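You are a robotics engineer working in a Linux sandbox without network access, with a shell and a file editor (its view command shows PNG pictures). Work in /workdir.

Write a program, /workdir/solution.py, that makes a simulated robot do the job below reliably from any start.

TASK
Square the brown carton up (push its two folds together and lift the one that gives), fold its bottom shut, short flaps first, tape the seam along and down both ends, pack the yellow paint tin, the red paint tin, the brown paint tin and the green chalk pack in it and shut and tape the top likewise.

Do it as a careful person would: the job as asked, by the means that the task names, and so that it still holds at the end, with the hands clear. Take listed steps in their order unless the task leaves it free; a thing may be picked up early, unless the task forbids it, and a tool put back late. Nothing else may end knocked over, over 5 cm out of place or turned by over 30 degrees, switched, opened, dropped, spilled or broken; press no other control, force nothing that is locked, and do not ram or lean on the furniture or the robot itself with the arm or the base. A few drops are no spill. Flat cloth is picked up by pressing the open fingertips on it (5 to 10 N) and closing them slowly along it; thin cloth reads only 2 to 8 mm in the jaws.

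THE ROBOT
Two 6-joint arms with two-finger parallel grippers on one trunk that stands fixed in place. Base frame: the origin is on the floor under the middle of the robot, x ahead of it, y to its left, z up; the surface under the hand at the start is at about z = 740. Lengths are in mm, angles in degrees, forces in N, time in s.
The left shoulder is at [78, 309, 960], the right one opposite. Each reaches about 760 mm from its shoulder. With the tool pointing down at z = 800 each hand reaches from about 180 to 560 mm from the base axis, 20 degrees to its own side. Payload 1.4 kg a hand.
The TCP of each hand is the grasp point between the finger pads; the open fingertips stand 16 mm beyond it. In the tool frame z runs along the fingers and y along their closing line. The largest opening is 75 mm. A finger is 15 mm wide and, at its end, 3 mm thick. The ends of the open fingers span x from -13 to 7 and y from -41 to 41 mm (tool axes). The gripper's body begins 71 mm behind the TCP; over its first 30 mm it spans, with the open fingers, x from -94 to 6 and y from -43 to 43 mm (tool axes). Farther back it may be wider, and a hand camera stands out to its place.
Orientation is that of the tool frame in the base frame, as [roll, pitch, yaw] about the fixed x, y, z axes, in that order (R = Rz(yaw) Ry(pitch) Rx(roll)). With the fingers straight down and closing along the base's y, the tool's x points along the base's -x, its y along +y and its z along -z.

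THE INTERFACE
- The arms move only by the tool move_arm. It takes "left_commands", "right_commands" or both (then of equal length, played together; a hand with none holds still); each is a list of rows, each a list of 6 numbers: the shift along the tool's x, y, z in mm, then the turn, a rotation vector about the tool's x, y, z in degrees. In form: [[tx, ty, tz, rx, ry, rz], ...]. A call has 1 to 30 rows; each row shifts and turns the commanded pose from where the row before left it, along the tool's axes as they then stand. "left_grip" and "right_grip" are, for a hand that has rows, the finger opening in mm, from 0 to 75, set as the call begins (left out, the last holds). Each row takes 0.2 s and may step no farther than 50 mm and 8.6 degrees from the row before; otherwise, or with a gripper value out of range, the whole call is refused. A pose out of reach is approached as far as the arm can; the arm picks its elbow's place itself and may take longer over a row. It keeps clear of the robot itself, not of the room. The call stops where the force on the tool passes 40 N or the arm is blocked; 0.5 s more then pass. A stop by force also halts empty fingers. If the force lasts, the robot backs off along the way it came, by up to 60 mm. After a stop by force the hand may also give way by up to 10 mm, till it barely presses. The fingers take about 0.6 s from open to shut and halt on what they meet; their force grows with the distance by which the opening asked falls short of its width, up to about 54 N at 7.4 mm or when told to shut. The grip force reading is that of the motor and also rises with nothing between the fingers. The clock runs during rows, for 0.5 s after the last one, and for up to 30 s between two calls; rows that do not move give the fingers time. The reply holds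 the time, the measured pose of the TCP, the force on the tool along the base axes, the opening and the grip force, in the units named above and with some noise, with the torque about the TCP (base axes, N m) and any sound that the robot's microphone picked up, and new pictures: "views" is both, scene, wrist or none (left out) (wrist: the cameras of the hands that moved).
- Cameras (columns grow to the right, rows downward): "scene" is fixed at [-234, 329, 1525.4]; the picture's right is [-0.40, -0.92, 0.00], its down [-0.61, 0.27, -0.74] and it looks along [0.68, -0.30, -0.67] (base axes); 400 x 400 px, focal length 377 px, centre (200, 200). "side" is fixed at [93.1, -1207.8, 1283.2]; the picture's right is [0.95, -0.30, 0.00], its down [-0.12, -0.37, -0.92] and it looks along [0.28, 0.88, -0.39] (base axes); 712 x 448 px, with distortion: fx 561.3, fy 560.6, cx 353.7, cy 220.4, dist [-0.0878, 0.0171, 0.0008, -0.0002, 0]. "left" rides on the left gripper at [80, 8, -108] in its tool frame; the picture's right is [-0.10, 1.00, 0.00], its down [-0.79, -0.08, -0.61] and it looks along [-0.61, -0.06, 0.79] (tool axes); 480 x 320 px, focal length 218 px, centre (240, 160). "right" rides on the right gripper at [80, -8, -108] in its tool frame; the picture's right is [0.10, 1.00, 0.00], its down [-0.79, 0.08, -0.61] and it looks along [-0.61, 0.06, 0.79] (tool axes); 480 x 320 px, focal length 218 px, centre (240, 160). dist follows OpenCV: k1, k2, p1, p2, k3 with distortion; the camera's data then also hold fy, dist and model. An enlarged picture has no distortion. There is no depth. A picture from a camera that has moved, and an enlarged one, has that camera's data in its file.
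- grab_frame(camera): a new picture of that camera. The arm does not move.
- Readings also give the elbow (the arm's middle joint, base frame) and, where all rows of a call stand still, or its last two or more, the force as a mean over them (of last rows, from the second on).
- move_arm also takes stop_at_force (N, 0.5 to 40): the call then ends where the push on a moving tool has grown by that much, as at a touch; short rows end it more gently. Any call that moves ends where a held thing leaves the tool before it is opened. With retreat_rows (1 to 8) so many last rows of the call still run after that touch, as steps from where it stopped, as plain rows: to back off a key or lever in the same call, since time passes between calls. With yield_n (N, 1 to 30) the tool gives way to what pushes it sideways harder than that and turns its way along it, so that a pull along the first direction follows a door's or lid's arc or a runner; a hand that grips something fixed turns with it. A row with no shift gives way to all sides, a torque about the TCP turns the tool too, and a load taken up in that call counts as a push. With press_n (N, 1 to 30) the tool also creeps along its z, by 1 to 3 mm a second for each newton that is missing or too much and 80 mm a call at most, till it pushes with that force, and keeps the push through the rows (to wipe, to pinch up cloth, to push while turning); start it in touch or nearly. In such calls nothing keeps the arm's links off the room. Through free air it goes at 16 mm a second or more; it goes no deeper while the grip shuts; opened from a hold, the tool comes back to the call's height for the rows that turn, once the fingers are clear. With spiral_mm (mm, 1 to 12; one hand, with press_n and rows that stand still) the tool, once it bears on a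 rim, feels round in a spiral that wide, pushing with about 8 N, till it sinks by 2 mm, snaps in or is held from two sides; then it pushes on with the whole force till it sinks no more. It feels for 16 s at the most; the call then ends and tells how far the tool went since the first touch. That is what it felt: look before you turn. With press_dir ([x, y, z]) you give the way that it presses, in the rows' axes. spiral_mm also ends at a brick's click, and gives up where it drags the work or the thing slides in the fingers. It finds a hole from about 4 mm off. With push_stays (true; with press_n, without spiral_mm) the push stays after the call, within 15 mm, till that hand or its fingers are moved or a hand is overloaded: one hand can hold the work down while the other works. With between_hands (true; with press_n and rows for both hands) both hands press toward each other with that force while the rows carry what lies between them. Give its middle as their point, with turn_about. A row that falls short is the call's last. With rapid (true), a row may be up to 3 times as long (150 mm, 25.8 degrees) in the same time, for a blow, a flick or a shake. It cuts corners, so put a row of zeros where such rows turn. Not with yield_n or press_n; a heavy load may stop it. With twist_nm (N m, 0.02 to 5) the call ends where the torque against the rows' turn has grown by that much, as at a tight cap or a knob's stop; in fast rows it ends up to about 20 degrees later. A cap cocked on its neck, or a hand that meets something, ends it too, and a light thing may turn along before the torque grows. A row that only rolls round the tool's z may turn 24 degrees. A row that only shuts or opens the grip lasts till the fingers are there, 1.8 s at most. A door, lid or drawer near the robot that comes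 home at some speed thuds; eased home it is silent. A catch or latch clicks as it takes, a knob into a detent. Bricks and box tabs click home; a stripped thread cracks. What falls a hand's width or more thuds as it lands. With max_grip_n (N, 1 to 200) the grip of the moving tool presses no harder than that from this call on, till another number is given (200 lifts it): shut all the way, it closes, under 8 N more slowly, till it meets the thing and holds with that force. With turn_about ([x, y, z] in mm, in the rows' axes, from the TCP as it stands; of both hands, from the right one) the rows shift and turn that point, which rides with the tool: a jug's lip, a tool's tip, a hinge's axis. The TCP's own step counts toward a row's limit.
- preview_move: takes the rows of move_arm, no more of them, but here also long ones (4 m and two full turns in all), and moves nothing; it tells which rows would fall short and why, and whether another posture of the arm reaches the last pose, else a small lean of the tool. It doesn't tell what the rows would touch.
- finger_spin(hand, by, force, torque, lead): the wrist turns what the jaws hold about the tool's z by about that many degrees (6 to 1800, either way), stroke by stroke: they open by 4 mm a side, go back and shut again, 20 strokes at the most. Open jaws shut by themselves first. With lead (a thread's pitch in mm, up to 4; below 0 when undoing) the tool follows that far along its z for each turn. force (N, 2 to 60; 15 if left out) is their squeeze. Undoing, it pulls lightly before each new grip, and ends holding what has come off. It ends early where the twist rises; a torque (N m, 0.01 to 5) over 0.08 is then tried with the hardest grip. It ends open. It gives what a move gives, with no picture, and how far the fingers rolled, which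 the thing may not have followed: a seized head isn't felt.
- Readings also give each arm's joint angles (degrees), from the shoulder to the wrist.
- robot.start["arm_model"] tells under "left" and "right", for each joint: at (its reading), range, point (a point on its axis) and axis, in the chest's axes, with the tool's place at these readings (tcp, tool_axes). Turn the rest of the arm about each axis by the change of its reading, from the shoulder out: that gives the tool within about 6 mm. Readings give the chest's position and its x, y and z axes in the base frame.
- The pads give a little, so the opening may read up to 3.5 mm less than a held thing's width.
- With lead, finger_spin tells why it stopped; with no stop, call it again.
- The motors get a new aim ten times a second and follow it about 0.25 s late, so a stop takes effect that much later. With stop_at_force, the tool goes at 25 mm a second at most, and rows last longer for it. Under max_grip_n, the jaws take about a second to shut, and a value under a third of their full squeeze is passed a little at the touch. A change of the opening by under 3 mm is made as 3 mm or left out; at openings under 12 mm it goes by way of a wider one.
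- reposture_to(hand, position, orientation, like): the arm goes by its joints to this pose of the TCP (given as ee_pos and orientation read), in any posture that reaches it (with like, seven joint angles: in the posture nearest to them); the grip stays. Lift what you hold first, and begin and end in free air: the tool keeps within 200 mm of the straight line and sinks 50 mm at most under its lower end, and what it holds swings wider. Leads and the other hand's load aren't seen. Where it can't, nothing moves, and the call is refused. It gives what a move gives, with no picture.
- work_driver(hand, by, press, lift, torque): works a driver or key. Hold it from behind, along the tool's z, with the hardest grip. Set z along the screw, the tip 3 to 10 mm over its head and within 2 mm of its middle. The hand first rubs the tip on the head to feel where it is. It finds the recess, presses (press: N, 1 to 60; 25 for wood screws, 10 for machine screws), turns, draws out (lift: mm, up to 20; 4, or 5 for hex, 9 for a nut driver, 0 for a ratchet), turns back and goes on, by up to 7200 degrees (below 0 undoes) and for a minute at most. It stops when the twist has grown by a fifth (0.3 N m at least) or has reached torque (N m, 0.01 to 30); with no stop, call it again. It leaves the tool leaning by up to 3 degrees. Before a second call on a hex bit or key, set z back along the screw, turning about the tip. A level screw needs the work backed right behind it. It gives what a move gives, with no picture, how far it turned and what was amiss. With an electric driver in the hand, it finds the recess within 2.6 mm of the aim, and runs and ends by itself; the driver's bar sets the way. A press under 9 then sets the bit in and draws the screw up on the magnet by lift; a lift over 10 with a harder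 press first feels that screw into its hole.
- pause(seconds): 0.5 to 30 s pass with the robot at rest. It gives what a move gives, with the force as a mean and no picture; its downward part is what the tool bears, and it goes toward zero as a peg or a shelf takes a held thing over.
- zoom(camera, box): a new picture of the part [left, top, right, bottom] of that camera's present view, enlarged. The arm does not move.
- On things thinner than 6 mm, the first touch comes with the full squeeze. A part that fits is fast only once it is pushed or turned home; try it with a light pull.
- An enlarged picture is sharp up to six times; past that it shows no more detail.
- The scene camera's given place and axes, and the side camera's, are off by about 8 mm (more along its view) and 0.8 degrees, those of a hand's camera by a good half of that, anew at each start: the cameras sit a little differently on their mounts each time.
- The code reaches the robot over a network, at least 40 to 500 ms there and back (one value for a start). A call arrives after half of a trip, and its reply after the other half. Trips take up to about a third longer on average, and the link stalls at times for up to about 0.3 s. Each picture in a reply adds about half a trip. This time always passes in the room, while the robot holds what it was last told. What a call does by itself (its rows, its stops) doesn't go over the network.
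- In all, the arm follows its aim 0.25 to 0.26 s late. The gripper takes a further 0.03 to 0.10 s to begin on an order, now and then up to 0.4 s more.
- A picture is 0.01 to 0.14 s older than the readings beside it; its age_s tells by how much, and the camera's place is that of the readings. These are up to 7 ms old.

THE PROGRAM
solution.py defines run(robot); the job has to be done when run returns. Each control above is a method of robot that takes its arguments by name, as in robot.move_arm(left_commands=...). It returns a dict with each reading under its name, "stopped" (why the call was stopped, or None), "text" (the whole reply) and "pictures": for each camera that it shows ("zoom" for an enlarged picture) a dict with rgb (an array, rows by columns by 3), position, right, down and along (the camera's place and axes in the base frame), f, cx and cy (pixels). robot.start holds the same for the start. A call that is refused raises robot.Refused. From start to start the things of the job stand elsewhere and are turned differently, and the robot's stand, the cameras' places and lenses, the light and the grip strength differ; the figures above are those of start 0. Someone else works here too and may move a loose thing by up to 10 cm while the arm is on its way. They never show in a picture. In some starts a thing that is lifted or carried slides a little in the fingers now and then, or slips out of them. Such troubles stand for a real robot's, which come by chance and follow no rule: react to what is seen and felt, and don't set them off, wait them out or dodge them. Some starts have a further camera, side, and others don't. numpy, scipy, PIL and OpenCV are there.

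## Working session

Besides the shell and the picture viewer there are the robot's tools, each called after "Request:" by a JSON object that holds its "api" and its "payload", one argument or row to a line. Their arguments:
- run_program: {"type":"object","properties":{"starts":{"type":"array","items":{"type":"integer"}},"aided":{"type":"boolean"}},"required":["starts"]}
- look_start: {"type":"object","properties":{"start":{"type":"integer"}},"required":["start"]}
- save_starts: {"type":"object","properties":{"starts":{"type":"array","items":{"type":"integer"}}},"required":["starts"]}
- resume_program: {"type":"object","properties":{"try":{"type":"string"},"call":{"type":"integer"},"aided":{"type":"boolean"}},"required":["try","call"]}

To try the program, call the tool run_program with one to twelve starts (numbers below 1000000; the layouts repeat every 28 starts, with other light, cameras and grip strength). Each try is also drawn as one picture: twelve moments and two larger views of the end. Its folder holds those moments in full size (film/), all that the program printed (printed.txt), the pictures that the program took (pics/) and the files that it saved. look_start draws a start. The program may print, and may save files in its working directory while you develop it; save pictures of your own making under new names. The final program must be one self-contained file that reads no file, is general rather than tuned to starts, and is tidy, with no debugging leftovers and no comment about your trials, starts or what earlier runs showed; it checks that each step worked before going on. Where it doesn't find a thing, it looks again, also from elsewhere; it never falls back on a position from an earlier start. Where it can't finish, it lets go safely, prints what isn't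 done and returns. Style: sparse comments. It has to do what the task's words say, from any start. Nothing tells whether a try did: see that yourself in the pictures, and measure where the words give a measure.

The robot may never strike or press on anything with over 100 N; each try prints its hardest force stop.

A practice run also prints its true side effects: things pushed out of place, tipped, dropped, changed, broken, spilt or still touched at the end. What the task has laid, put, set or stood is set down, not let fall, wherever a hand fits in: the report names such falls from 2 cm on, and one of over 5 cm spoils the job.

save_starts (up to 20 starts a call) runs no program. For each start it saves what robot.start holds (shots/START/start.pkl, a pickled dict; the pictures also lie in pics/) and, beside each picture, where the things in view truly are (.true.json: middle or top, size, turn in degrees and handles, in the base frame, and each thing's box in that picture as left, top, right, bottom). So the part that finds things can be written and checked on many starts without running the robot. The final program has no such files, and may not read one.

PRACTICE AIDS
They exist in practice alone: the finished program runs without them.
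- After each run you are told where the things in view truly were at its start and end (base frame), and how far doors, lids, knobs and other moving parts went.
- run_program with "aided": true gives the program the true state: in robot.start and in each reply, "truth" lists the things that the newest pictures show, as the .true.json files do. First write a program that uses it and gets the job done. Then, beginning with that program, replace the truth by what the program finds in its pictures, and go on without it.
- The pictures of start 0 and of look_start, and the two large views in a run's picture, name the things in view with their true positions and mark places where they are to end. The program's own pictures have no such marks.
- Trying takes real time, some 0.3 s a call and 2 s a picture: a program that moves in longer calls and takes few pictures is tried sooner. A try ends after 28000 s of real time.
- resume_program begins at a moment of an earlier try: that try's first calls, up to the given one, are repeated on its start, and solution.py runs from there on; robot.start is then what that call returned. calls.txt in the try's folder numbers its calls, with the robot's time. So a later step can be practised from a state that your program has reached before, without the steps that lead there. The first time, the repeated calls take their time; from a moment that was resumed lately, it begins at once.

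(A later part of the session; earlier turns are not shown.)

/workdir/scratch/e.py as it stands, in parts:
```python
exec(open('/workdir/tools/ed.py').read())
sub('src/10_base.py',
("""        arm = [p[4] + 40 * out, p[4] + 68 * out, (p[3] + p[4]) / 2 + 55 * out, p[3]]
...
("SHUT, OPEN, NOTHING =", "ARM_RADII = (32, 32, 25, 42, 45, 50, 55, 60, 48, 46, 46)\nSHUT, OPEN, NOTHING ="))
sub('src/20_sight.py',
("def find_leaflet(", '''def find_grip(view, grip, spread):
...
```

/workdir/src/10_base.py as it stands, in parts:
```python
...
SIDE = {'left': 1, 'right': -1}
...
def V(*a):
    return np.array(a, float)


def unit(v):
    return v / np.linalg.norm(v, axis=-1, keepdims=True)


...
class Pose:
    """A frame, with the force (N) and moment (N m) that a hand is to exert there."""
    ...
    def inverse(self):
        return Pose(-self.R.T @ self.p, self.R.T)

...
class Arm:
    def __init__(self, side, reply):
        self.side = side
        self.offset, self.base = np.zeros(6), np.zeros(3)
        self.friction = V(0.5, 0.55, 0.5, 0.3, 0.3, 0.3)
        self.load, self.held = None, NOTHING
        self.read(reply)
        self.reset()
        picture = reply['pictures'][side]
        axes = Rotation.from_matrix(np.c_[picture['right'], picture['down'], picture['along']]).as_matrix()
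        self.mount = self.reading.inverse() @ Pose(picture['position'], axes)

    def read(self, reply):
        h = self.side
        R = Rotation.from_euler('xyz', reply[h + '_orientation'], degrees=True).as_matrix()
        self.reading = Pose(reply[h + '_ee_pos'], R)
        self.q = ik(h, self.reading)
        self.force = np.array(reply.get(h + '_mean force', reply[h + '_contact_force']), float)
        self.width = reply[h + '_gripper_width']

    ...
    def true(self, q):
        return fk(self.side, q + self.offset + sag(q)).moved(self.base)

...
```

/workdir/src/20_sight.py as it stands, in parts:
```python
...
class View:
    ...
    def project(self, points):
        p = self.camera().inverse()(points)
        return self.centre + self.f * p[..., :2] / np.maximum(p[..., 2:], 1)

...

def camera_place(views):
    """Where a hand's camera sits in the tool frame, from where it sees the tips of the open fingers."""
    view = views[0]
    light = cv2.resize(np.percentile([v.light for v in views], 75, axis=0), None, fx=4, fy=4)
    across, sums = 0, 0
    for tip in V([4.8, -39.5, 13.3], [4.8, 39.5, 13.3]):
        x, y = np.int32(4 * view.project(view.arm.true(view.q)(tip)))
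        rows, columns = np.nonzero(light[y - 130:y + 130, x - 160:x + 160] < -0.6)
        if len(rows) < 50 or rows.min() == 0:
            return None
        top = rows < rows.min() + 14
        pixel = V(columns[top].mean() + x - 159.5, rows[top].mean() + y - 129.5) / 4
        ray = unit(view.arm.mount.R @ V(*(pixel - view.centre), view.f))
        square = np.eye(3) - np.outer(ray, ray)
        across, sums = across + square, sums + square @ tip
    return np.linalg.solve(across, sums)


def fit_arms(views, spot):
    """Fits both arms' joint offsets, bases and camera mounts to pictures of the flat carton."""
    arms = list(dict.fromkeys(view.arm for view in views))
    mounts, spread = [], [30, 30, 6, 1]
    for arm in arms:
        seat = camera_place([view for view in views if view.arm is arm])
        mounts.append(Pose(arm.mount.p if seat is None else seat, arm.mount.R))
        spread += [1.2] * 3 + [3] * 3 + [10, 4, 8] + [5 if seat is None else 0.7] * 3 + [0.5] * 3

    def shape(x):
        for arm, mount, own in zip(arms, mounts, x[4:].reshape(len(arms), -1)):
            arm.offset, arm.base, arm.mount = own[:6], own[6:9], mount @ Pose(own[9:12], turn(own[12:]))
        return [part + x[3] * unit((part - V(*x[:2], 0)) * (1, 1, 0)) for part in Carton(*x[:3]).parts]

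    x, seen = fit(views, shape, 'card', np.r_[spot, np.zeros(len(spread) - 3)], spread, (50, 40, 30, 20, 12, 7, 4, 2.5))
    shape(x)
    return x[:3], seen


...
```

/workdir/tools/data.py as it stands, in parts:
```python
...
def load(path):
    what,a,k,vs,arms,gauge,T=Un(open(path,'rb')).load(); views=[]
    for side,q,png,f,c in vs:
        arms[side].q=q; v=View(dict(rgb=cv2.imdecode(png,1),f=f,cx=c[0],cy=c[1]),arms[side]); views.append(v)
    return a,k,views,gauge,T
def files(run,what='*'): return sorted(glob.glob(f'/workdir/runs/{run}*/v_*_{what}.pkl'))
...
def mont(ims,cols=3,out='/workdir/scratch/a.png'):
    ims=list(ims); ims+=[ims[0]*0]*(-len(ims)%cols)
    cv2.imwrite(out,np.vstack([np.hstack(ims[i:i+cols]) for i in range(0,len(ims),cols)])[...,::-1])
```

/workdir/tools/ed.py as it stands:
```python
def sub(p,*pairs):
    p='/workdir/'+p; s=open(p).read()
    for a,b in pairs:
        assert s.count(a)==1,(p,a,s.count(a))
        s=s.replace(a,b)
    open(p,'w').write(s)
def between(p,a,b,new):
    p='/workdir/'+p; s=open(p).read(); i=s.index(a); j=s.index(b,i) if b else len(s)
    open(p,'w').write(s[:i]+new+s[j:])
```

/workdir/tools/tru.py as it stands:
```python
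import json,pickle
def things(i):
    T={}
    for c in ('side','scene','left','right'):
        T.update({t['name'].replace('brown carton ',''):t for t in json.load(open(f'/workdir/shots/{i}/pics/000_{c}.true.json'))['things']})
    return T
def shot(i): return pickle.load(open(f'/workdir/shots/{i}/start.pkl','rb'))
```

```bash
cd /workdir; cat src/50_steps.py; cat dev/harness.py; cat tools/mock.py
```

```text
# ---------------------------------------------------------------- the job

# Where the carton best stands for each step (x, y, yaw), as far as the table and the things on it allow.
SQUARING_SPOT, SHORT_FLAPS_SPOT, LONG_FLAPS_SPOT = (440, -120, -90), (405, 0, -90), (480, -120, -85)
TAPING_SPOT, TURNING_SPOT, PACKING_SPOT = (460, -60, -28), (415, 0, -90), (400, 10, -42)


def sheared(lying, shear):
    """The lying carton opened to another angle over the wall that stays down."""
    return lying.at((*level(*lying.spot)(70 * (cos(shear) - cos(lying.shear)), 0, 0)[:2], lying.yaw), shear=shear)


class Roller:
    """Leads the tape gun's roller along the carton, learning where the surface is from how the arm gives."""

    def __init__(self, bench, rim):
        self.bench, self.rim, self.grip = bench, rim, bench.grips['right'][1]
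        self.shift, self.pull, self.heard = np.zeros(3), 0.0, ''

    def pose(self, distance, lean, force, out=0):
        point, normal, run = track(distance)
        pose = rolling(self.rim, point + self.shift + normal * (out - force), lean, self.grip)
        return pose.pushing(self.rim.R @ (self.pull * run - force * normal), self.grip.inverse()(ROLLER))

    def roll(self, distance, force, lean=None, left=None):
        """Returns how far the roller stays behind."""
        lean = gun_lean(distance) if lean is None else lean
        self.bench.move(left, self.pose(distance, lean, force), step=6, swing=3)
        self.heard += str(self.bench.reply.get('heard'))
        point = (self.rim.inverse() @ self.bench.right.pose @ self.grip.inverse())(ROLLER) - self.shift * (1, 0, 1)
        got = distance_on_track(point)
        on_track, normal, _ = track(got)
        above = (point - on_track) @ normal + force
        self.bench.report('roll', V(distance, lean, force), V(distance - got, above, point[1], self.pull), self.shift, self.bench.reply.get('heard', ''))  #DEV
        if abs(distance - got) > 35 or abs(above) > 25:
            raise Trouble('the roller has left the carton')
        self.pull = np.clip(self.pull + 0.08 * (distance - got), -1, 4)
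        self.shift = self.shift + normal * above * (force > 3) - V(0, 0.5 * point[1], 0)
        return distance - got

    def round_edge(self, *distances):
        for distance in distances:
            behind = self.roll(distance, 1.5)
        for _ in range(6):
            if behind < 3:
                return
            self.shift += min(behind / 4, 5) * track(distances[-1])[1]
            behind = self.roll(distances[-1], 1.5)
        raise Trouble('the roller does not get round the edge')


class Job(Bench):
    def make_room(self):
        if 'unseen' in self.blocks:
            self.rest()
            self.survey()
        self.park_gun()
        self.clear_table()
        self.bring(self.squaring_room, SQUARING_SPOT)
        self.calibrate(self.glances(), self.carton.spot, 9)

    def park_gun(self):
        """Has the tape gun lie out of the way, turned so that it can be taken for taping."""
        def spot(x):
            return V(*place(V(*x[:2], 0), Rz(x[2]), TAPING.p).p[:2], x[2])

        def margins(spot):
            yield (self.on_table([spot])[0] - 30) / 3
            yield self.clearance(block_of('gun', spot), 'gun') / 2
            for grip in (TAPING, carrying('gun', 0, 25)):
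                yield from self.reach('right', 'gun', spot, grip)

        x, margin = nearest(lambda x: margins(spot(x)), (340, -630, 50), (20, 30, 6), (7, 5, 3))
        here = self.spots['gun'][:3]
        if np.hypot(*(here - spot(x))[:2]) > 70 or min(margins(here)) < min(2, margin - 3):
            self.shift_gun(spot(x))

    def return_gun(self):
        if self.gun_home:
            posture, grip = self.gun_home
            home = self.right.true(posture) @ grip.inverse()
            spot = V(*home.p[:2], atan(home.R[1, 0], home.R[0, 0]))
            self.shift_gun(spot)
            if np.hypot(*self.spots['gun'][:2] - spot[:2]) > 20 or abs(wrap(self.spots['gun'][2] - spot[2])) > 12:
                raise Trouble('the tape gun is not at its place')

    def squaring_room(self, carton):
        flat = sheared(carton, FLAT)
        yield self.room(left=(backing(flat, 0), SHUT), right=(at_fold(flat, 'right', 255, 0), SHUT))
        yield self.room(left=(backing(flat, 100), SHUT), right=(raising(flat, (100, 6), 100), SHUT))
        yield self.room(left=(at_fold(flat, 'left', -114, 70), SHUT), right=(at_fold(flat, 'right', 255, 70), SHUT)) + 3
        yield self.room(left=(at_fold(flat, 'left', -150, 50, lean=48), SHUT)) + 6
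        yield self.room(right=(raising(flat, (100, 6), 157), SHUT))
        yield self.room(left=(standing_up(sheared(flat, 100), flat.spot, 0) @ Pose((0, 0, -55)), OPEN)) + 6

    def square(self):
        if self.carton.shear < 55:
            self.push_folds(self.bring(self.squaring_room, SQUARING_SPOT))
            if self.look().shear < 55:
                raise Trouble('the carton does not stay open')

    def push_folds(self, carton):
        flat, first = sheared(carton, FLAT), carton.shear
        hinge = self.feel_for_fold(flat, first)

        def push(angles, share=1):
            """Returns how much farther apart the fingertips are than the folds should be."""
            self.move([backing(flat, a, share) for a in angles], [raising(flat, hinge, a, share) for a in angles], step=12)
            span = np.linalg.norm(self.left.pose(TIP) - self.right.pose(EDGE))
            self.report('span', angles[-1], span - np.hypot(193 + 140 * cos(angles[-1]), 140 * sin(angles[-1])))  #DEV
            return span - np.hypot(193 + 140 * cos(angles[-1]), 140 * sin(angles[-1]))

        self.expected = [sheared(flat, shear) for shear in (85, 50, 25)]
        if abs(push([first], 0.3)) > 16:
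            raise Trouble('the fingers are not on the folds')
        way = np.linspace(first, first + 36, 10)
        if push(way) > 10:
            push(way[::-1])
            raise Trouble('the fold does not give')
        push(np.arange(way[-1] + 4, 106, 4))
        self.move([at_fold(flat, 'left', -130, 10, lean=50), at_fold(flat, 'left', -150, 50, lean=48)])
        self.rest('left')
        self.move(right=[raising(flat, hinge, a) for a in range(109, 158, 4)], step=12)
        self.move(right=[raising(flat, hinge, a, max(0, (a - 100) / 57), max(0, 100 - a)) for a in range(150, 74, -5)])
        self.move(right=raising(flat, hinge, 75, 0, 65).moved(0, 0, 20))

    def feel_for_fold(self, flat, angle):
        """Sets the fingertips on the folds, the right one level with the crease: pushed above or below it, nothing gives."""
        def swung(z, by):
            return self.right.true(self.right.joints(at_fold(flat, 'right', 82 + 140 * cos(angle), z)) - (by, 0, 0, 0, 0, 0))

        self.travel('left', at_fold(flat, 'left', -114, 70), 0)
        self.travel('right', at_fold(flat, 'right', 255, 70), 0)
        self.move(at_fold(flat, 'left', -113, 12), at_fold(flat, 'right', 254, 12), step=15)
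        self.settle(*SIDE, within=2)
        self.move(at_fold(flat, 'left', -108, 2, 0, 8), at_fold(flat, 'right', 254, 0, 0, 4), step=5)
        z = crease = self.right.pose(EDGE)[2] - TABLE + 3 + 140 * sin(angle)
        for _ in range(8):
            self.move(right=[swung(z - 5, 5)] + [swung(z, by) for by in range(5, -1, -1)], step=7)
            miss = self.right.pose(EDGE)[2] - TABLE - crease
            self.report('fold', z, miss)  #DEV
            if abs(miss) < 1.4:
                return 82, z - 140 * sin(angle)
            self.move(right=swung(z, 5), step=10)
            z -= 0.6 * miss
        raise Trouble('the fingertip does not meet the crease')

    def short_flaps_room(self, carton):
        for side in SIDE:
            for angle, out in ((0, 55), (90, 0), (130, 0), (165, 0)):
                yield self.room(**{side: (on_short_flap(carton.rim, side, angle, out), SHUT),
                                   OTHER[side]: (steadying(carton, OTHER[side]), SHUT)})
            yield self.room(**{side: (steadying(carton, side) @ Pose((0, 0, -65)), OPEN)})

    def standing_room(self, carton):
        for share in (1, 0.7):
            yield self.room(left=(standing_up(self.carton, carton.spot, share), SHUT))
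        yield from self.short_flaps_room(carton)

    def stand_up(self):
        if self.carton.roll == 0:
            return
        lying = replace(self.carton, upper=STRAIGHT, lower=STRAIGHT)
        spot, _ = self.station(self.standing_room, SHORT_FLAPS_SPOT, roll=0)
        grip = pinch(lying, 1, -50, -45, -28)
        self.travel('left', grip.moved(0, 0, -22) @ Pose((0, 0, -55)), 70)
        self.move(left=grip.moved(0, 0, -22), step=12)
        self.move(left=[grip.moved(0, 0, -12)] * 4, left_grip=0)
        self.check_pinch('left')
        standing = lying.at(spot, roll=0)
        self.expected = [standing]
        self.move(left=[standing_up(lying, spot, share) for share in np.linspace(0, 1, 19)[1:]])
        self.move(left=[pinch(standing, 1, -50, -45, bend) for bend in (-7, 0)], step=8, swing=3)
        self.let_flap_go('left', 40, 60)
        if self.look().roll != 0:
            raise Trouble('the carton does not stand up')

    def fold(self, flap, angle, crease, room, spot):
        """Creases a flap so that it stays at about this angle."""
        if self.carton.upper[flap] < angle / 2:
            carton = self.bring(room, spot)
            self.expected = [replace(carton, upper=carton.upper[:flap] + (angle,) + carton.upper[flap + 1:])]
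            crease(carton)
            if self.look().upper[flap] < angle / 2:
                raise Trouble('the flap does not stay folded')

    def fold_short_flaps(self):
        for side in ('right', 'left'):
            self.fold(2 + SIDE[side], 74, partial(self.crease_short_flap, side), self.short_flaps_room, SHORT_FLAPS_SPOT)

    def crease_short_flap(self, side, carton):
        """Bends a short flap deep into the carton, so that it stays about level, while the other hand holds on."""
        s, arm, holder = -SIDE[side], self.arms[side], self.arms[OTHER[side]]
        self.pinch_flap(holder.side, steadying(carton, holder.side), 65, 60)
        held, first = holder.aim, holder.pose.p
        rim = square = carton.rim @ Pose(-s * V(70 * cos(carton.shear), 70 * sin(carton.shear) - 70, 0))
        self.travel(side, on_short_flap(rim, side, 0, 30 + max(0, 82 * cos(carton.shear))), 60)
        self.settle(side)
        angles, force = [-14, -14, -14], 2
        for _ in range(20):
            aim = min(angles[-1] + (14 if angles[-1] < 40 else 20), 168)
            normal = rim.R @ V(s * cos(aim), 0, sin(aim))
            self.move(**{side: on_short_flap(rim, side, aim, 0, force), side + '_grip': 60 * (max(angles) < 45),
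                         holder.side: held.pushing(force * normal * (1, 1, 0), np.zeros(3))}, step=12)
            rim = square.moved((holder.pose.p - first) * (1, 1, 0))
            lag = arm.pose(PAD) - arm.aim(PAD)
            point = rim.inverse()(arm.pose(PAD) - normal * (3.5 + 10 * abs(normal @ arm.aim.R[:, 0])))
            angles.append(wrap(atan(100 - s * point[0], point[2] + 3.5) - 90) + 90)
            force = np.clip(force + 0.2 * lag @ normal, 0, 12)
            self.probe(aim, angles[-1], force)  #DEV
            if angles[-1] > 152 or force > 11 and angles[-1] - angles[-3] < 3:
                break
        self.report('short', side, V(*angles[3:]), force)  #DEV
        way = [on_short_flap(rim, side, a) for a in (150, 135, 120, 100, 85) if a < angles[-1] or a == 85]
        self.move(**{side: way + [way[-1].moved(0, 0, 90)], holder.side: held}, step=15)
        self.let_flap_go(holder.side, 40, 70)
        if angles[-1] > 60:
            self.expected = [replace(self.expected[0], x=rim.p[0], y=rim.p[1], shear=np.clip(carton.shear, 87, 93))]

    def long_flaps_room(self, carton):
        for s in (1, -1):
            keeper = on_both_short_flaps(carton, s, -4), OPEN
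            yield self.room(left=(bending(carton, s, 0) @ Pose((0, 0, -50)), SHUT), right=(on_both_short_flaps(carton, s, 90), OPEN))
            yield self.room(left=(bending(carton, s, 40), SHUT), right=keeper)
            yield self.room(left=(bending(carton, s, 82), SHUT))

    def fold_long_flaps(self):
        for s in (1, -1):
            self.fold(1 + s, 40, partial(self.crease_long_flap, s), self.long_flaps_room, LONG_FLAPS_SPOT)

    def crease_long_flap(self, s, carton):
        """Rolls a long flap down over the short ones, which the right hand keeps down till it covers them."""
        covered = 44 if s > 0 else 32
        self.travel('right', on_both_short_flaps(carton, s, 85), 75)
        self.move(right=on_both_short_flaps(carton, s, 60), step=15)
        self.settle('right')
        self.move(right=[on_both_short_flaps(carton, s, 20), on_both_short_flaps(carton, s, -4, 4)], step=6)
        self.pinch_flap('left', pinch(carton, s, -86, -83), 50, 45)
        self.move(left=[bending(carton, s, a) for a in np.linspace(0, covered, 7)[1:]], step=10, swing=4)
        self.move(right=[on_both_short_flaps(carton, s, z) for z in (20, 90)], step=15)
        self.move(left=[bending(carton, s, a) for a in np.linspace(covered, 82, 7)[1:]], step=10, swing=4)
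        self.check_pinch('left')
        self.note_carton(self.expected[0])
        self.move(left=[bending(carton, s, a) for a in (70, 60, 50)] + [pinch(carton, s, -86, -83, 42)], step=10, swing=4)
        self.let_flap_go('left', 20, 50)

    def taping_room(self, carton):
        gun = np.vstack([hand_balls(20), balls_of('gun', TAPING)])
        first, second = (on_both_long_flaps(carton, 3), hand_balls(45)), (beside_seam(carton, 4), SHUT)
        for distance, left in ((-TAPE_END, first), (-110, first), (-35, first), (82, second), (125, second), (TAPE_END, second)):
            point, normal, _ = track(distance)
            out = 25 * (abs(distance) == TAPE_END)
            yield self.room('gun', left=left, right=(rolling(carton.rim, point + out * normal, gun_lean(distance)), gun))
        yield self.room('gun', left=second, right=(rolling(carton.rim, point + out * normal, 28), gun))
        yield self.room(left=(on_both_long_flaps(carton, 80), OPEN))

    def tape(self):
        self.park_gun()
        carton = self.bring(self.taping_room, TAPING_SPOT)
        self.pick('right', 'gun', lambda: TAPING)
        self.run_tape(carton)
        self.rest('left')
        self.put('right', self.spots['gun'])
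        carton = self.look()
        views = self.views + self.view('right', carton.rim(103, 0, -25), carton.yaw + 135, 200, 45)
        self.rest()
        shown = list(tape_shown(views, carton.rim))
        self.report('tape', shown, carton, views=views)  #DEV
        if min(carton.upper) < 80 or any(share < 0.7 for share in shown if share is not None):
            raise Trouble('the tape does not lie along the seam and down both ends')

    def run_tape(self, carton):
        roller = Roller(self, carton.rim)
        self.travel('right', roller.pose(-TAPE_END, 0, 0, 29))
< truncated lines 277-293 >
...    roller.round_edge(-130, -120, -110, -100, -88)
        for distance in (-88, -76, -63, -50, -35):
            roller.roll(distance, 7)
        away = on_both_long_flaps(carton, 20)
        self.move(left=[on_both_long_flaps(carton, 4), away, away.moved(carton.rim.R @ V(-100, 60, 50))])
        self.expected = [replace(carton, upper=CLOSED)]
        self.blocks['carton'] = self.expected[0].block
        self.travel('left', Pose((330, 330, 1000), hand(-30, 30)), 0)
        for distance in (-20, -5, 10, 25, 40, 55, 70, 82):
            roller.roll(distance, 7)
        self.travel('left', beside_seam(carton, 35))
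        self.settle('left')
        self.move(left=[beside_seam(carton, 8), beside_seam(carton, 4, 18)], step=8)
        roller.roll(90, 7)
        roller.round_edge(95, 105, 115, 125, 137)
        roller.shift[2] = 0
        for distance in (137, 146, 155, 164, TAPE_END):
            roller.roll(distance, 6, left=beside_seam(carton, 4, 18, 4))
        for lean in range(52, 27, -6):
            roller.roll(TAPE_END, 5, lean)
            if 'snap' in str(self.reply.get('heard')):
                break
        roller.pull = 0
        self.move(beside_seam(carton, 4, 18), roller.pose(TAPE_END, lean, 0, 20), step=5)
        self.move([beside_seam(carton, 4), beside_seam(carton, 35)], roller.pose(TAPE_END, lean, 0, 25).moved(0, 0, 70), step=10)

    def tipping(self, carton, spot):
        """The hold and the frames that tip the carton away from the robot by a quarter turn."""
        way = between(carton, carton.at(spot, roll=carton.roll + 90), 7)
        hold = (54, 118, (-28, -12)) if carton.roll == 0 else (54, 30, (-22, -28))
        return hold, way, [carton.frame] + [c.frame.moved(0, 0, 15) for c in way] + [way[-1].frame]

    def turning_room(self, carton):
        for roll in range(int(carton.roll), 91, 90):
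            hold, way, frames = self.tipping(replace(carton, roll=roll), carton.spot)
            for carton_, frame, out in zip(way[::3], frames[::4], (25, 0, 25)):
                yield self.footing(carton_) + 3
                for side in SIDE:
                    pose = astride(frame, side, *hold, out=out)
                    yield self.room(**{side: (pose, SHUT)})

    def turn_over(self):
        while self.carton.roll < 180:
            carton = self.bring(self.turning_room, TURNING_SPOT)
            hold, way, frames = self.tipping(carton, self.station(self.turning_room, TURNING_SPOT)[0])
            self.expected = way[-1:]
            self.carry(frames, dict.fromkeys(SIDE, hold), 103.5, 10)
            if self.look().roll == carton.roll:
                raise Trouble('the carton does not turn over')
        self.note_carton(replace(self.carton, roll=0, upper=STRAIGHT, lower=CLOSED, shear=180 - self.carton.shear))

    def packing_room(self, carton):
        for name in GOODS:
            for inset, z in ((16, 225), (0, 150), (0, 35)):
                yield self.room(left=(in_slot(carton, name, inset, z), OPEN))

    def pack(self, name):
        def choose():
            grip, margin = self.packing_grip(name, self.spots[name])
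            return grip if margin > 2 else None

        if name not in self.spots:
            return
        carton = self.bring(self.packing_room, PACKING_SPOT)
        if not self.pick('left', name, choose):
            self.park(name)
            self.pick('left', name, choose)
        floor = SIZES[name][2] + 5
        self.travel('left', in_slot(carton, name, 16, 225))
        self.move(left=[in_slot(carton, name, *at) for at in ((16, 185), (0, 150), (0, floor + 50))], step=15)
        self.settle('left')
        self.move(left=[in_slot(carton, name, 0, floor + z) for z in (16, 0)], step=6)
        self.report('packed', name, self.left.pose.p - self.left.aim.p, self.left.width)  #DEV
        self.empty('left')
        self.grip('left', self.left.width + 10)
        self.move(left=[in_slot(carton, name, *at) for at in ((0, 140), (11, 205))], step=20, rest=2)
        self.report('inside', name, carton, views=[self.snap('left')])  #DEV
        del self.spots[name]
        self.look()

    def do(self, step):
        """Runs a step; after a mishap, lets go, looks and runs it again from where things stand."""
        for left in (3, 2, 1, 0):
            try:
                if left < 3 and self.carton:
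                    self.look()
                return step()
            except (Trouble, self.robot.Refused) as trouble:
                self.report('TROUBLE', trouble)  #DEV
                with suppress(Trouble):
                    self.let_go()
                if not left:
                    raise

    def steps(self):
        return [('make room', self.make_room), ('square the carton up', self.square), ('stand it on its top', self.stand_up),
                ("fold the bottom's short flaps", self.fold_short_flaps), ("fold the bottom's long flaps", self.fold_long_flaps),
                ('tape the bottom', self.tape), ('turn the carton over', self.turn_over),
                *[(f'pack the {GOODS[name]}', partial(self.pack, name)) for name in GOODS],
                ("fold the top's short flaps", self.fold_short_flaps), ("fold the top's long flaps", self.fold_long_flaps),
                ('tape the top', self.tape), ('put the tape gun back', self.return_gun)]


import pickle, sys, types, time, traceback, os
np.set_printoptions(precision=1, suppress=True, linewidth=220)
def _register():
    m = sys.modules.get(__name__) or sys.modules.setdefault(__name__, types.ModuleType(__name__))
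    for k in ('Pose', 'Block', 'Arm', 'Carton', 'View'): setattr(m, k, globals()[k])
class _Un(pickle.Unpickler):
    def find_class(s, mod, name): return globals()[name] if name in ('Pose', 'Block', 'Arm', 'Carton', 'View') else super().find_class(mod, name)
class Counter:
    def __init__(s, robot, n=0): s._r = robot; s.n = n; s.start = robot.start; s.Refused = robot.Refused; s.truth = {}; s.fresh = set()
    def __getattr__(s, k):
        f = getattr(s._r, k)
        def g(**kw):
            r = f(**kw); s.n += 1; s.last = r
            for t in r.get('truth', []): n = t['name'].replace('brown carton ', ''); s.truth[n] = t; s.fresh.add(n)
            return r
        return g
def fmt(x):
    if isinstance(x, Carton): return f'[{x.x:.0f} {x.y:.0f} {x.yaw:.1f} r{x.roll:.0f} s{x.shear:.0f} U' + ','.join('%.0f' % a for a in x.upper) + ' L' + ','.join('%.0f' % a for a in x.lower) + ']'
    if isinstance(x, (float, np.floating)): return '%.2f' % x
    if isinstance(x, dict): return ' '.join(f'{k}{fmt(v)}' for k, v in x.items())
    if isinstance(x, (list, tuple)): return '(' + ' '.join(map(fmt, x)) + ')'
    return str(x)
class Dev(Job):
    gauge = Pose((0, 0, 0))
    def say(s, *a):
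        with open('log.txt', 'a') as f: print(s.robot.n, *map(fmt, a), file=f)
    def snap(s, side):
        pic = s.robot.grab_frame(camera=side)['pictures'][side]; v = View(pic, s.arms[side]); v.n = s.robot.n; v.raw = pic['rgb']; return v
    def true_carton(s):
        T, F = s.robot.truth, s.robot.fresh; g = lambda n: s.gauge(T[n]['centre']); o = []
        if {'back wall', 'brown carton'} <= F: o.append((g('back wall') + g('brown carton')) / 2)
        elif {'left wall', 'right wall'} <= F: o.append((g('left wall') + g('right wall')) / 2)
        if 'brown carton' in F: o += ['y%.1f' % (wrap(T['brown carton']['yaw'] + atan(s.gauge.R[1, 0], s.gauge.R[0, 0]) + 70, 180) - 70), 't%s' % T['brown carton'].get('tilt')]
        for n in ('right wall', 'left wall'):
            if n in F: o.append('s%.0f' % T[n]['now']); break
        return o + [''.join(w[0] for w in n.replace('back', 'k').split()[:2]) + '=%.0f' % T[n]['now'] for n in sorted(F) if 'flap' in n and 2.5 < abs(T[n]['now']) and abs(T[n]['now'] - 90) > 1.5]
    def probe(s, *a):
        if PROBE: s.robot.fresh = set(); s.robot.grab_frame(camera='scene'); s.say('   probe', *a, '|', *s.true_carton())
    def report(s, what, *a, views=None, **k):
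        T = s.robot.truth; extra = []
        if what == 'calibrate' and 'back wall' in T:
            w = T['back wall']; yaw = atan(w['axis'][1], w['axis'][0]) + 90; yaw = a[0][2] + wrap(yaw - a[0][2], 180)
            true = level(*w['centre'][:2], atan(w['axis'][1], w['axis'][0]) + 90) @ Pose((-70, 0, 0))
            s.gauge = level(*a[0]) @ level(*true.p[:2], yaw).inverse(); extra = ['true', true.p[:2], yaw]
        if what == 'calibrate': extra += [arm.offset for arm in s.arms.values()]
        if what == 'survey':
            for n, x in a[0].items():
                t = T.get(GOODS.get(n, {'gun': 'red tape gun', 'leaflet': 'carton leaflet'}.get(n)))
                if t: extra += [n, (x[:2] - s.gauge(V(*t['centre']) + (n == 'gun') * Rz(t['yaw']) @ V(36, 8.5, 0))[:2])]
            extra += ['table', s.table[:, 0].min(0), s.table[:, 0].max(0)]
        if what == 'close':
            t = T.get(GOODS.get(a[0], 'red tape gun')); extra = [find_thing.score, find_thing.seen]
            if t: extra += ['true', s.gauge(V(*t['centre']) + (a[0] == 'gun') * Rz(t['yaw']) @ V(36, 8.5, 0)), t['yaw'], t.get('tilt')]
        if what == 'TROUBLE': extra = [l.strip().split(', ')[-1][3:] for l in traceback.format_exc().split('\n') if 'File' in l][1:]
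        if what == 'tape': extra = [tape_shown.contrast]; tape_shown.contrast = []
        if what == 'look': extra = ['| true'] + s.true_carton()
        if views is not None:
            _register(); s.robot.fresh = set()
            pickle.dump((what, a, k, [(v.arm.side, v.q, cv2.imencode('.png', v.raw)[1], v.f, v.centre) for v in views], s.arms, s.gauge, T), open('v_%04d_%s.pkl' % (s.robot.n, what), 'wb'))
        s.say(what, *a, *extra)
    def send(s, commands, rest=0, **o):
        try: super().send(commands, rest, **o)
        finally:
            for h in commands:
                w = s.arms[h].__dict__.pop('worst', (99,))
                if w[0] < -0.5: s.say('  LIMIT', h, V(*w))
                a = s.arms[h]
                with open('trace.txt', 'a') as f: print(s.robot.n, h[0], 'tip', a.pose(TIP), 'err', a.pose(TIP) - a.aim(TIP), 'rot', rotvec(a.pose.R @ a.aim.R.T), 'F', a.aim.wrench[:3], a.force, 'w', a.width, file=f)
            g = gap_between(*[a.balls(a.q) for a in s.arms.values()])
            if g < 8: s.say('  NEAR', round(g))
            heard = s.reply.get('heard')
            if heard and 'rip' != str(heard): s.say('  heard', heard)
def run(robot):
    _register(); first = 0
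    if RESUME:
        first = RESUME[1]; n, state = _Un(open(f'/workdir/runs/{RESUME[0]}/state_{first}.pkl', 'rb')).load()
        job = Dev.__new__(Dev); job.__dict__.update(state); job.robot = Counter(robot, n)
    else: job = Dev(Counter(robot))
    import builtins; globals()['print'] = lambda *a, **k: builtins.print(*a, **k) if k else job.say(*a)
    t0 = time.time()
    for i, (name, step) in enumerate(job.steps()):
        if i < first: continue
        pickle.dump((job.robot.n, {k: v for k, v in job.__dict__.items() if k not in ('robot', 'reply')}), open(f'state_{i}.pkl', 'wb'))
        job.say('==', i, name, 't%.0f real %.0f cpu %.0f' % (getattr(job, 'reply', robot.start)['time_s'], time.time() - t0, time.process_time()))
        if i >= LAST: break
        try: job.do(step)
        except Exception as e:
            job.say('FAILED', [l.strip()[18:] for l in traceback.format_exc().split('\n') if 'File' in l][1:], repr(e)); builtins.print('FAILED', i, name, job.robot.n, repr(e)); return
    builtins.print('done', job.robot.n)
import sys,pickle,time,traceback; sys.path.insert(0,'/workdir/tools')
from tru import shot
exec(compile(''.join(open(f'/workdir/src/{f}.py').read() for f in ('10_base','20_sight','30_poses','40_job','50_steps')),'all.py','exec'))
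np.set_printoptions(precision=0,suppress=True,linewidth=200)
L=pickle.load(open('/workdir/scratch/layouts.pkl','rb'))
NEAR=[170,230,240,385,230,220,230,200,240,220,320,240,220,190,310,320,330,175,200,330,215,335,250,300,290,235,235,285]
SHOW=sys.argv[1].split(',')
class R:
    n=0; start=shot(0); Refused=KeyError
class M(Job):
    def report(s,w,*a,**k):
        if SHOW==['low'] and (w=='station' and a[2]<4 and a[3]>a[2]-2.5 or w=='drag' and a[-1].min()<3 or w=='slide' and a[-1]<4 or w=='rake'): print('  ',s.now,w,*[round(float(x),1) if isinstance(x,(float,np.floating)) else x for x in a])
        if w in SHOW or SHOW==['all'] and w not in('roll','pinch','packed','short','hinge','inhand','inside'): print('  ',w,*[round(float(x),1) if isinstance(x,(float,np.floating)) else x for x in a])
    def send(s,commands,rest=0,**o):
        s.robot.n+=1
        for h in commands:
            a=s.arms[h]; a.q=a.q_aim; a.width=o.get(h+'_grip',a.width); w=a.__dict__.pop('worst',(99,))
            if w[0]<-0.5: print('   LIMIT',s.now,h,V(*w))
            if a.width==0 and s.want: a.width=s.want
            own=a.balls(a.q)
            for n,b in s.blocks.items():
                if n not in('carton',s.target) and b.gap(own)<0: print('   HIT',s.now,h,n,round(b.gap(own)))
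        g=gap_between(*[a.balls(a.q) for a in s.arms.values()])
        if g<0: print('   NEAR',s.now,round(g))
    want=0; target=None
    def lift(s,side,name,grip):
        s.want=20 if name=='gun' else SIZES[name][1]; r=super().lift(side,name,grip); s.want=0; return r
    def pick(s,side,name,choose): s.target=name; return super().pick(side,name,choose)
    def put(s,side,spot): s.report('put',s.grips[side][0],spot); super().put(side,spot)
    def rake(s,name): s.report('rake',name); super().rake(name)
    def snap(s,side):
        v=View.__new__(View); v.arm=s.arms[side]; v.q=v.arm.q; return v
    def check_pinch(s,side): pass
    def push_folds(s,flat): s.expected=[sheared(flat,85)]
    def glances(s): return []
    def calibrate(s,*a): pass
    def survey(s):
        l=s.l; s.blocks.pop('unseen'); s.note_carton(Carton(*l['flat'])); e=s.edge
        s.table=np.float32([[e,-800],[e,430],[e+700,430],[e+700,-800]])[:,None]
        for n in ('leaflet','gun',*GOODS): s.note(n,l[n])
    def locate(s,name,views=()): pass
    def still_there(s,side,name): return True
    def look(s):
        g=(s.expected+[s.carton])[0]; s.blocks['carton']=g.block; s.rest(); s.views=[]
        for side,k in SIDE.items():
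            if not s.view(side,g.block.pose.p,-45*k): print('   NO VIEW',side,g)
            s.rest(side)
        s.note_carton(g); return g
    def crease_short_flap(s,*a): pass
def tape_shown(views,rim): return [1+(unit(rim.inverse()(v.camera().p)-V(103,0,-20))[0]) for v in views]
Roller.roll=lambda s,d,f,lean=None,left=None:(s.bench.move(left,s.pose(d,gun_lean(d) if lean is None else lean,f)),0)[1]
for i in map(int,sys.argv[3:]):
    j=M(R()); j.l=L[i]; j.edge=NEAR[i]; t=time.time(); print('start',i)
    for k,(name,step) in enumerate(j.steps()[:int(sys.argv[2])]):
        j.now=k
        try: step()
        except Trouble as e: print('   TROUBLE',k,e); break
    print('  calls',j.robot.n,'cpu',round(time.time()-t))
```

```bash
cd /workdir; sed -n 270,297p src/50_steps.py; cat tools/data.py; cat scratch/t11.py; cat tools/ed.py
```

```text
        self.report('tape', shown, carton, views=views)  #DEV
        if min(carton.upper) < 80 or any(share < 0.7 for share in shown if share is not None):
            raise Trouble('the tape does not lie along the seam and down both ends')

    def run_tape(self, carton):
        roller = Roller(self, carton.rim)
        self.travel('right', roller.pose(-TAPE_END, 0, 0, 29))
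        self.settle('right')
        roller.grip = find_grip(self.snap('right'), roller.grip, (3, 1, 1, 10))
        self.grips['right'] = 'gun', roller.grip
        self.travel('left', on_both_long_flaps(carton, 80), 75)
        self.settle('left')
        presses = [(42, 3, 75), (25, 9, 60), (12, 11, 45)] if min(carton.upper) < 80 else [(12, 0, 45)]
        for z, force, opening in presses + [(3, 12, 45)]:
            self.move(left=on_both_long_flaps(carton, z, force), left_grip=opening, step=5)
        self.move(right=roller.pose(-TAPE_END, 0, 0, 4), step=5)
        self.settle('right')
        roller.roll(-TAPE_END, 7)
        roller.pull = 0.8
        for distance in (10, 20, 30, 38):
            roller.roll(distance - TAPE_END, 7)
        if 'rip' not in roller.heard:
            raise Trouble('the tape does not take hold')
        roller.round_edge(-130, -120, -110, -100, -88)
        for distance in (-88, -76, -63, -50, -35):
            roller.roll(distance, 7)
        away = on_both_long_flaps(carton, 20)
        self.move(left=[on_both_long_flaps(carton, 4), away, away.moved(carton.rim.R @ V(-100, 60, 50))])
import pickle,glob,sys,time
exec(compile(''.join(open(f'/workdir/src/{f}.py').read() for f in ('10_base','20_sight','30_poses','40_job','50_steps')),'all.py','exec'))
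np.set_printoptions(precision=1,suppress=True,linewidth=200)
class Un(pickle.Unpickler):
    def find_class(s,mod,name): return globals()[name] if name in ('Pose','Block','Arm','Carton','View') else super().find_class(mod,name)
def load(path):
    what,a,k,vs,arms,gauge,T=Un(open(path,'rb')).load(); views=[]
    for side,q,png,f,c in vs:
        arms[side].q=q; v=View(dict(rgb=cv2.imdecode(png,1),f=f,cx=c[0],cy=c[1]),arms[side]); views.append(v)
    return a,k,views,gauge,T
def files(run,what='*'): return sorted(glob.glob(f'/workdir/runs/{run}*/v_*_{what}.pkl'))
def paint(v,parts,colour,reach=3,scale=1):
    im=cv2.resize(np.uint8(v.rgb*(0.6+0.4*v.shown[...,None])),None,fx=scale,fy=scale)
    if parts is not None:
        for p in v.outline(parts)[3]: cv2.circle(im,np.int32(p*scale).tolist(),1,(0,0,255),-1)
        for p in v.edges(parts,colour,reach)[3]: cv2.circle(im,np.int32(p*scale).tolist(),1,(255,0,255),-1)
    return im
def mont(ims,cols=3,out='/workdir/scratch/a.png'):
    ims=list(ims); ims+=[ims[0]*0]*(-len(ims)%cols)
    cv2.imwrite(out,np.vstack([np.hstack(ims[i:i+cols]) for i in range(0,len(ims),cols)])[...,::-1])
exec(open('/workdir/tools/data.py').read())
a,k,views,gauge,T=load(glob.glob('/workdir/runs/'+sys.argv[1]+'*.pkl')[0])
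print(a)
for arm in dict.fromkeys(v.arm for v in views): print(arm.side,arm.offset,arm.base,arm.mount.p,camera_place([v for v in views if v.arm is arm]))
ims=[]
for v in views:
    if v.arm.side!=sys.argv[2]: continue
    im=paint(v,Carton(*a[0]).parts,'card'); ims.append(im)
mont(ims,4)
def sub(p,*pairs):
    p='/workdir/'+p; s=open(p).read()
    for a,b in pairs:
        assert s.count(a)==1,(p,a,s.count(a))
        s=s.replace(a,b)
    open(p,'w').write(s)
def between(p,a,b,new):
    p='/workdir/'+p; s=open(p).read(); i=s.index(a); j=s.index(b,i) if b else len(s)
    open(p,'w').write(s[:i]+new+s[j:])
```

```bash
cd /workdir; cat > scratch/t12.py <<'E'
exec(open('/workdir/tools/data.py').read())
ims=[]
for f in sys.argv[1:]:
    a,k,views,gauge,T=load(glob.glob('/workdir/runs/'+f+'*.pkl')[0])
    for arm in dict.fromkeys(v.arm for v in views):
        vs=[v for v in views if v.arm is arm]
        L=np.percentile([v.light for v in vs],75,axis=0)
        print(f,arm.side,len(vs),camera_place(vs),arm.mount.p)
        im=np.uint8(np.clip((L+2)/2.2,0,1)*255); im=np.dstack([im]*3); im[L<-0.6,0]=200
        ims.append(im)
mont(ims,2)
E
python3 scratch/t12.py 109_start14/v_0039_cal 109_start0/v_00*cal; ls runs/109_start14 | head -30
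```

```text
109_start14/v_0039_cal left 8 [ 58.8  12.4 -77.5] [ 63.9  10.1 -77.1]
109_start14/v_0039_cal right 8 [  79.6   -3.3 -107.9] [  79.2   -3.3 -107.7]
109_start0/v_00*cal left 8 [  79.4    5.1 -102. ] [  79.7    5.8 -102.4]
109_start0/v_00*cal right 8 [  81.4   -5.9 -108. ] [  80.7   -6.9 -108.6]
calls.txt
film
film.png
log.txt
pics
printed.txt
solution.py
state_0.pkl
trace.txt
v_0039_calibrate.pkl
v_0041_close.pkl
v_0043_close.pkl
v_0052_inhand.pkl
v_0065_close.pkl
v_0068_close.pkl
v_0070_close.pkl
v_0088_close.pkl
v_0090_close.pkl
v_0092_close.pkl
v_0110_close.pkl
v_0122_look.pkl
v_0128_look.pkl
v_0140_look.pkl
v_0146_look.pkl
v_0158_look.pkl
v_0164_look.pkl
```

View /workdir/scratch/a.png

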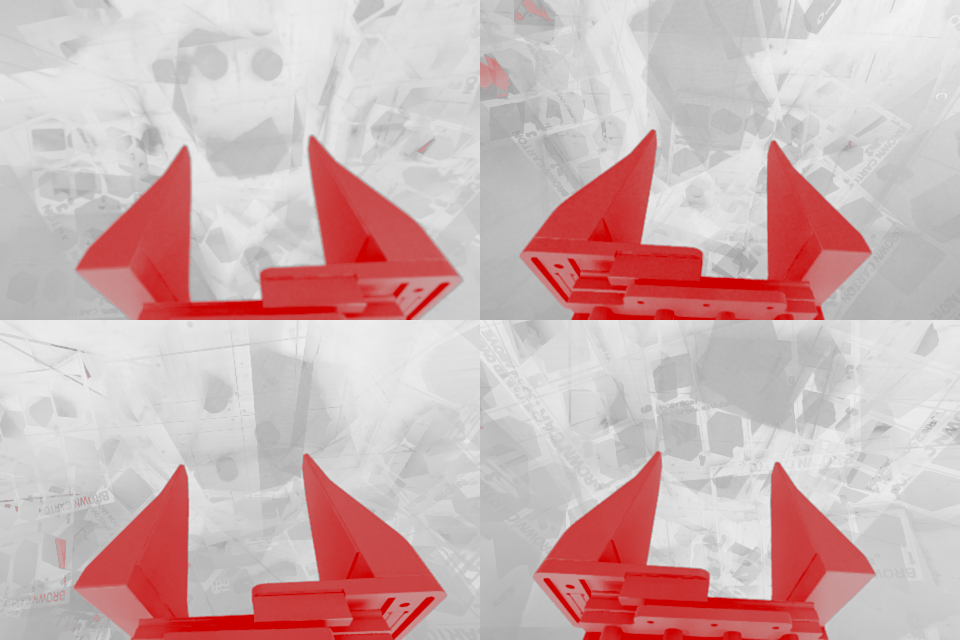

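```bash
cd /workdir; cat > scratch/e1.py <<'E'
exec(open('/workdir/tools/ed.py').read())
between('src/20_sight.py','def camera_place(views):','def fit_arms', '''def camera_place(views):
    """Where a hand's camera sits in the tool frame, from where it sees the tips of the open fingers."""
    view = views[0]
    dark = cv2.resize(np.percentile([v.light for v in views], 90, axis=0), None, fx=4, fy=4) < -0.6
    across, sums = 0, 0
    for tip in V([4.8, -39.5, 13.3], [4.8, 39.5, 13.3]):
        x, y = np.int32(4 * view.project(view.arm.true(view.q)(tip)))
        labels = cv2.connectedComponents(np.uint8(dark[y - 130:y + 130, x - 160:x + 160]))[1]
        rows, columns = np.nonzero(labels == 1 + np.bincount(labels.ravel(), minlength=2)[1:].argmax())
        if len(rows) < 50 or rows.min() == 0:
            return None
        top = rows < rows.min() + 14
        pixel = V(columns[top].mean() + x - 159.5, rows[top].mean() + y - 129.5) / 4
        ray = unit(view.arm.mount.R @ V(*(pixel - view.centre), view.f))
        square = np.eye(3) - np.outer(ray, ray)
        across, sums = across + square, sums + square @ tip
    seat = np.linalg.solve(across, sums)
    return seat if np.linalg.norm(seat - view.arm.told.p) < 20 else None


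''')
sub('src/10_base.py',("self.mount = self.reading.inverse() @ Pose(picture['position'], axes)","self.mount = self.told = self.reading.inverse() @ Pose(picture['position'], axes)"))
E
python3 scratch/e1.py
cat > scratch/t13.py <<'E'
exec(open('/workdir/tools/data.py').read())
for f in sum([files(r,'calibrate') for r in sys.argv[1:]],[]):
    a,k,views,gauge,T=load(f)
    o=[]
    for arm in dict.fromkeys(v.arm for v in views):
        arm.told=Pose((80,8*SIDE[arm.side],-108))
        vs=[v for v in views if v.arm is arm]
        o+=[len(vs),camera_place(vs),arm.mount.p]
    print(f[14:],round(a[1],2),*o)
E
python3 scratch/t13.py 108 109
```

```text
108_start0/v_0038_calibrate.pkl 0.99 8 [  79.6    5.1 -101.7] [  79.8    5.7 -102.5] 8 [  81.5   -5.9 -107.9] [  80.8   -6.8 -108.5]
108_start0/v_0281_calibrate.pkl 0.95 12 [  80.     5.3 -101.9] [  80.2    4.9 -102.4] 12 [  81.7   -5.6 -108.4] [  81.8   -5.7 -108.8]
108_start1/v_0039_calibrate.pkl 0.97 8 [  79.4    7.  -110.8] [  80.1    7.7 -110.9] 8 [  80.1   -8.2 -111.1] [  79.9   -8.4 -111.8]
108_start1/v_0300_calibrate.pkl 0.98 12 [  79.5    6.9 -110.8] [  80.     7.1 -112. ] 12 [  80.4   -8.1 -110.9] [  80.4   -8.  -111. ]
108_start2/v_0040_calibrate.pkl 0.97 8 [  77.4    9.6 -110.5] [  77.    11.6 -110.9] 8 [  71.4   -5.8 -102.4] [  71.6   -5.9 -103.2]
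108_start2/v_0235_calibrate.pkl 0.98 12 [  77.8    8.9 -110.2] [  77.     9.7 -110.2] 12 [  71.1   -6.1 -102.4] [  71.8   -5.6 -103.1]
108_start4/v_0038_calibrate.pkl 0.98 8 [  76.3   16.4 -105.4] [  76.7   15.7 -106.4] 8 [  79.5   -8.2 -114.3] [  79.1   -8.4 -115.3]
108_start4/v_0229_calibrate.pkl 0.96 12 [  77.1   16.  -105.5] [  76.1   16.8 -106. ] 12 [  79.8   -8.3 -114.5] [  80.1   -8.5 -115.8]
108_start5/v_0038_calibrate.pkl 0.97 8 [  78.7    8.  -104.1] [  78.     8.8 -104.4] 8 [  74.3   -6.8 -106.9] [  74.6   -7.5 -107.9]
108_start7/v_0039_calibrate.pkl 0.96 8 [  73.3   12.  -106.4] [  73.    12.  -106.6] 8 [  81.9   -5.7 -115.5] [  82.4   -5.9 -116.2]
108_start7/v_0326_calibrate.pkl 0.93 12 [  73.1   11.9 -106.5] [  73.8   12.2 -107.1] 12 [  82.    -5.8 -116.6] [  82.    -5.8 -117.2]
108_start8/v_0039_calibrate.pkl 0.94 8 [  79.     4.6 -104.7] [  79.2    4.8 -105.4] 8 [  78.6   -5.2 -113.8] [  78.6   -5.3 -114.5]
108_start8/v_0288_calibrate.pkl 0.93 12 [  79.3    4.3 -104.7] [  79.5    5.  -105.5] 12 [  79.2   -5.5 -114.6] [  79.6   -5.  -114.9]
108_start9/v_0039_calibrate.pkl 0.96 8 [  76.     8.3 -107.6] [  76.9    8.2 -108.1] 8 [  82.    -9.5 -108.5] [  81.6   -9.8 -108. ]
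109_start0/v_0038_calibrate.pkl 0.99 8 [  79.5    5.1 -101.8] [  79.7    5.8 -102.4] 8 [  81.5   -5.9 -108. ] [  80.7   -6.9 -108.6]
109_start0/v_0323_calibrate.pkl 0.96 12 [  79.9    5.4 -101.7] [  80.2    4.6 -102. ] 12 [  81.6   -5.7 -108.1] [  81.6   -5.6 -109.4]
109_start10/v_0039_calibrate.pkl 0.99 8 [  77.4    8.  -107.4] [  77.1    8.4 -108.2] 8 [  80.6   -8.1 -109.6] [  80.    -8.5 -110.4]
109_start10/v_0235_calibrate.pkl 0.92 12 [  77.4    7.9 -107.6] [  77.5    8.4 -107.8] 12 [  80.8   -7.7 -109.7] [  81.9   -8.4 -110. ]
109_start14/v_0039_calibrate.pkl 0.77 8 [  75.9    5.1 -101. ] [ 63.9  10.1 -77.1] 8 [  79.6   -3.3 -107.7] [  79.2   -3.3 -107.7]
109_start15/v_0039_calibrate.pkl 0.95 8 [  78.2    8.4 -103.6] [  77.9    9.6 -104.1] 8 [  75.1   -6.  -111.2] [  75.1   -6.1 -111.6]
109_start20/v_0038_calibrate.pkl 0.98 8 [  82.3    7.1 -105.4] [  81.9    7.5 -105.1] 8 [  78.8   -1.6 -104.4] [  78.8   -1.3 -105.3]
109_start20/v_0256_calibrate.pkl 0.98 12 [  82.3    7.1 -105.3] [  82.1    6.9 -105.6] 12 [  78.8   -1.9 -104.3] [  78.9   -1.7 -105.2]
109_start5/v_0038_calibrate.pkl 0.97 8 [  78.7    8.  -104.2] [  77.9    8.8 -104.3] 8 [  74.3   -6.8 -106.9] [  74.7   -7.5 -107.8]
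109_start5/v_0217_calibrate.pkl 0.94 12 [  78.6    7.8 -104.3] [  78.6    7.9 -105. ] 12 [  74.2   -6.8 -107.1] [  74.2   -7.3 -107.8]
109_start7/v_0039_calibrate.pkl 0.95 8 [  73.4   12.  -106.4] [  73.1   12.  -106.6] 8 [  81.8   -5.6 -115.5] [  82.3   -6.  -116.4]
109_start7/v_0234_calibrate.pkl 0.97 12 [  73.5   12.2 -106.9] [  73.4   12.1 -107.6] 12 [  81.7   -5.7 -116. ] [  82.3   -5.7 -116.8]
109_start9/v_0039_calibrate.pkl 0.97 8 [  75.9    8.3 -107.5] [  76.7    8.2 -108.1] 8 [  81.9   -9.4 -108.5] [  81.5   -9.8 -108. ]
109_start9/v_0231_calibrate.pkl 0.96 12 [  75.9    8.  -107.7] [  76.3    8.9 -108.3] 12 [  82.1   -9.5 -108.6] [  82.7   -9.7 -108.8]
```

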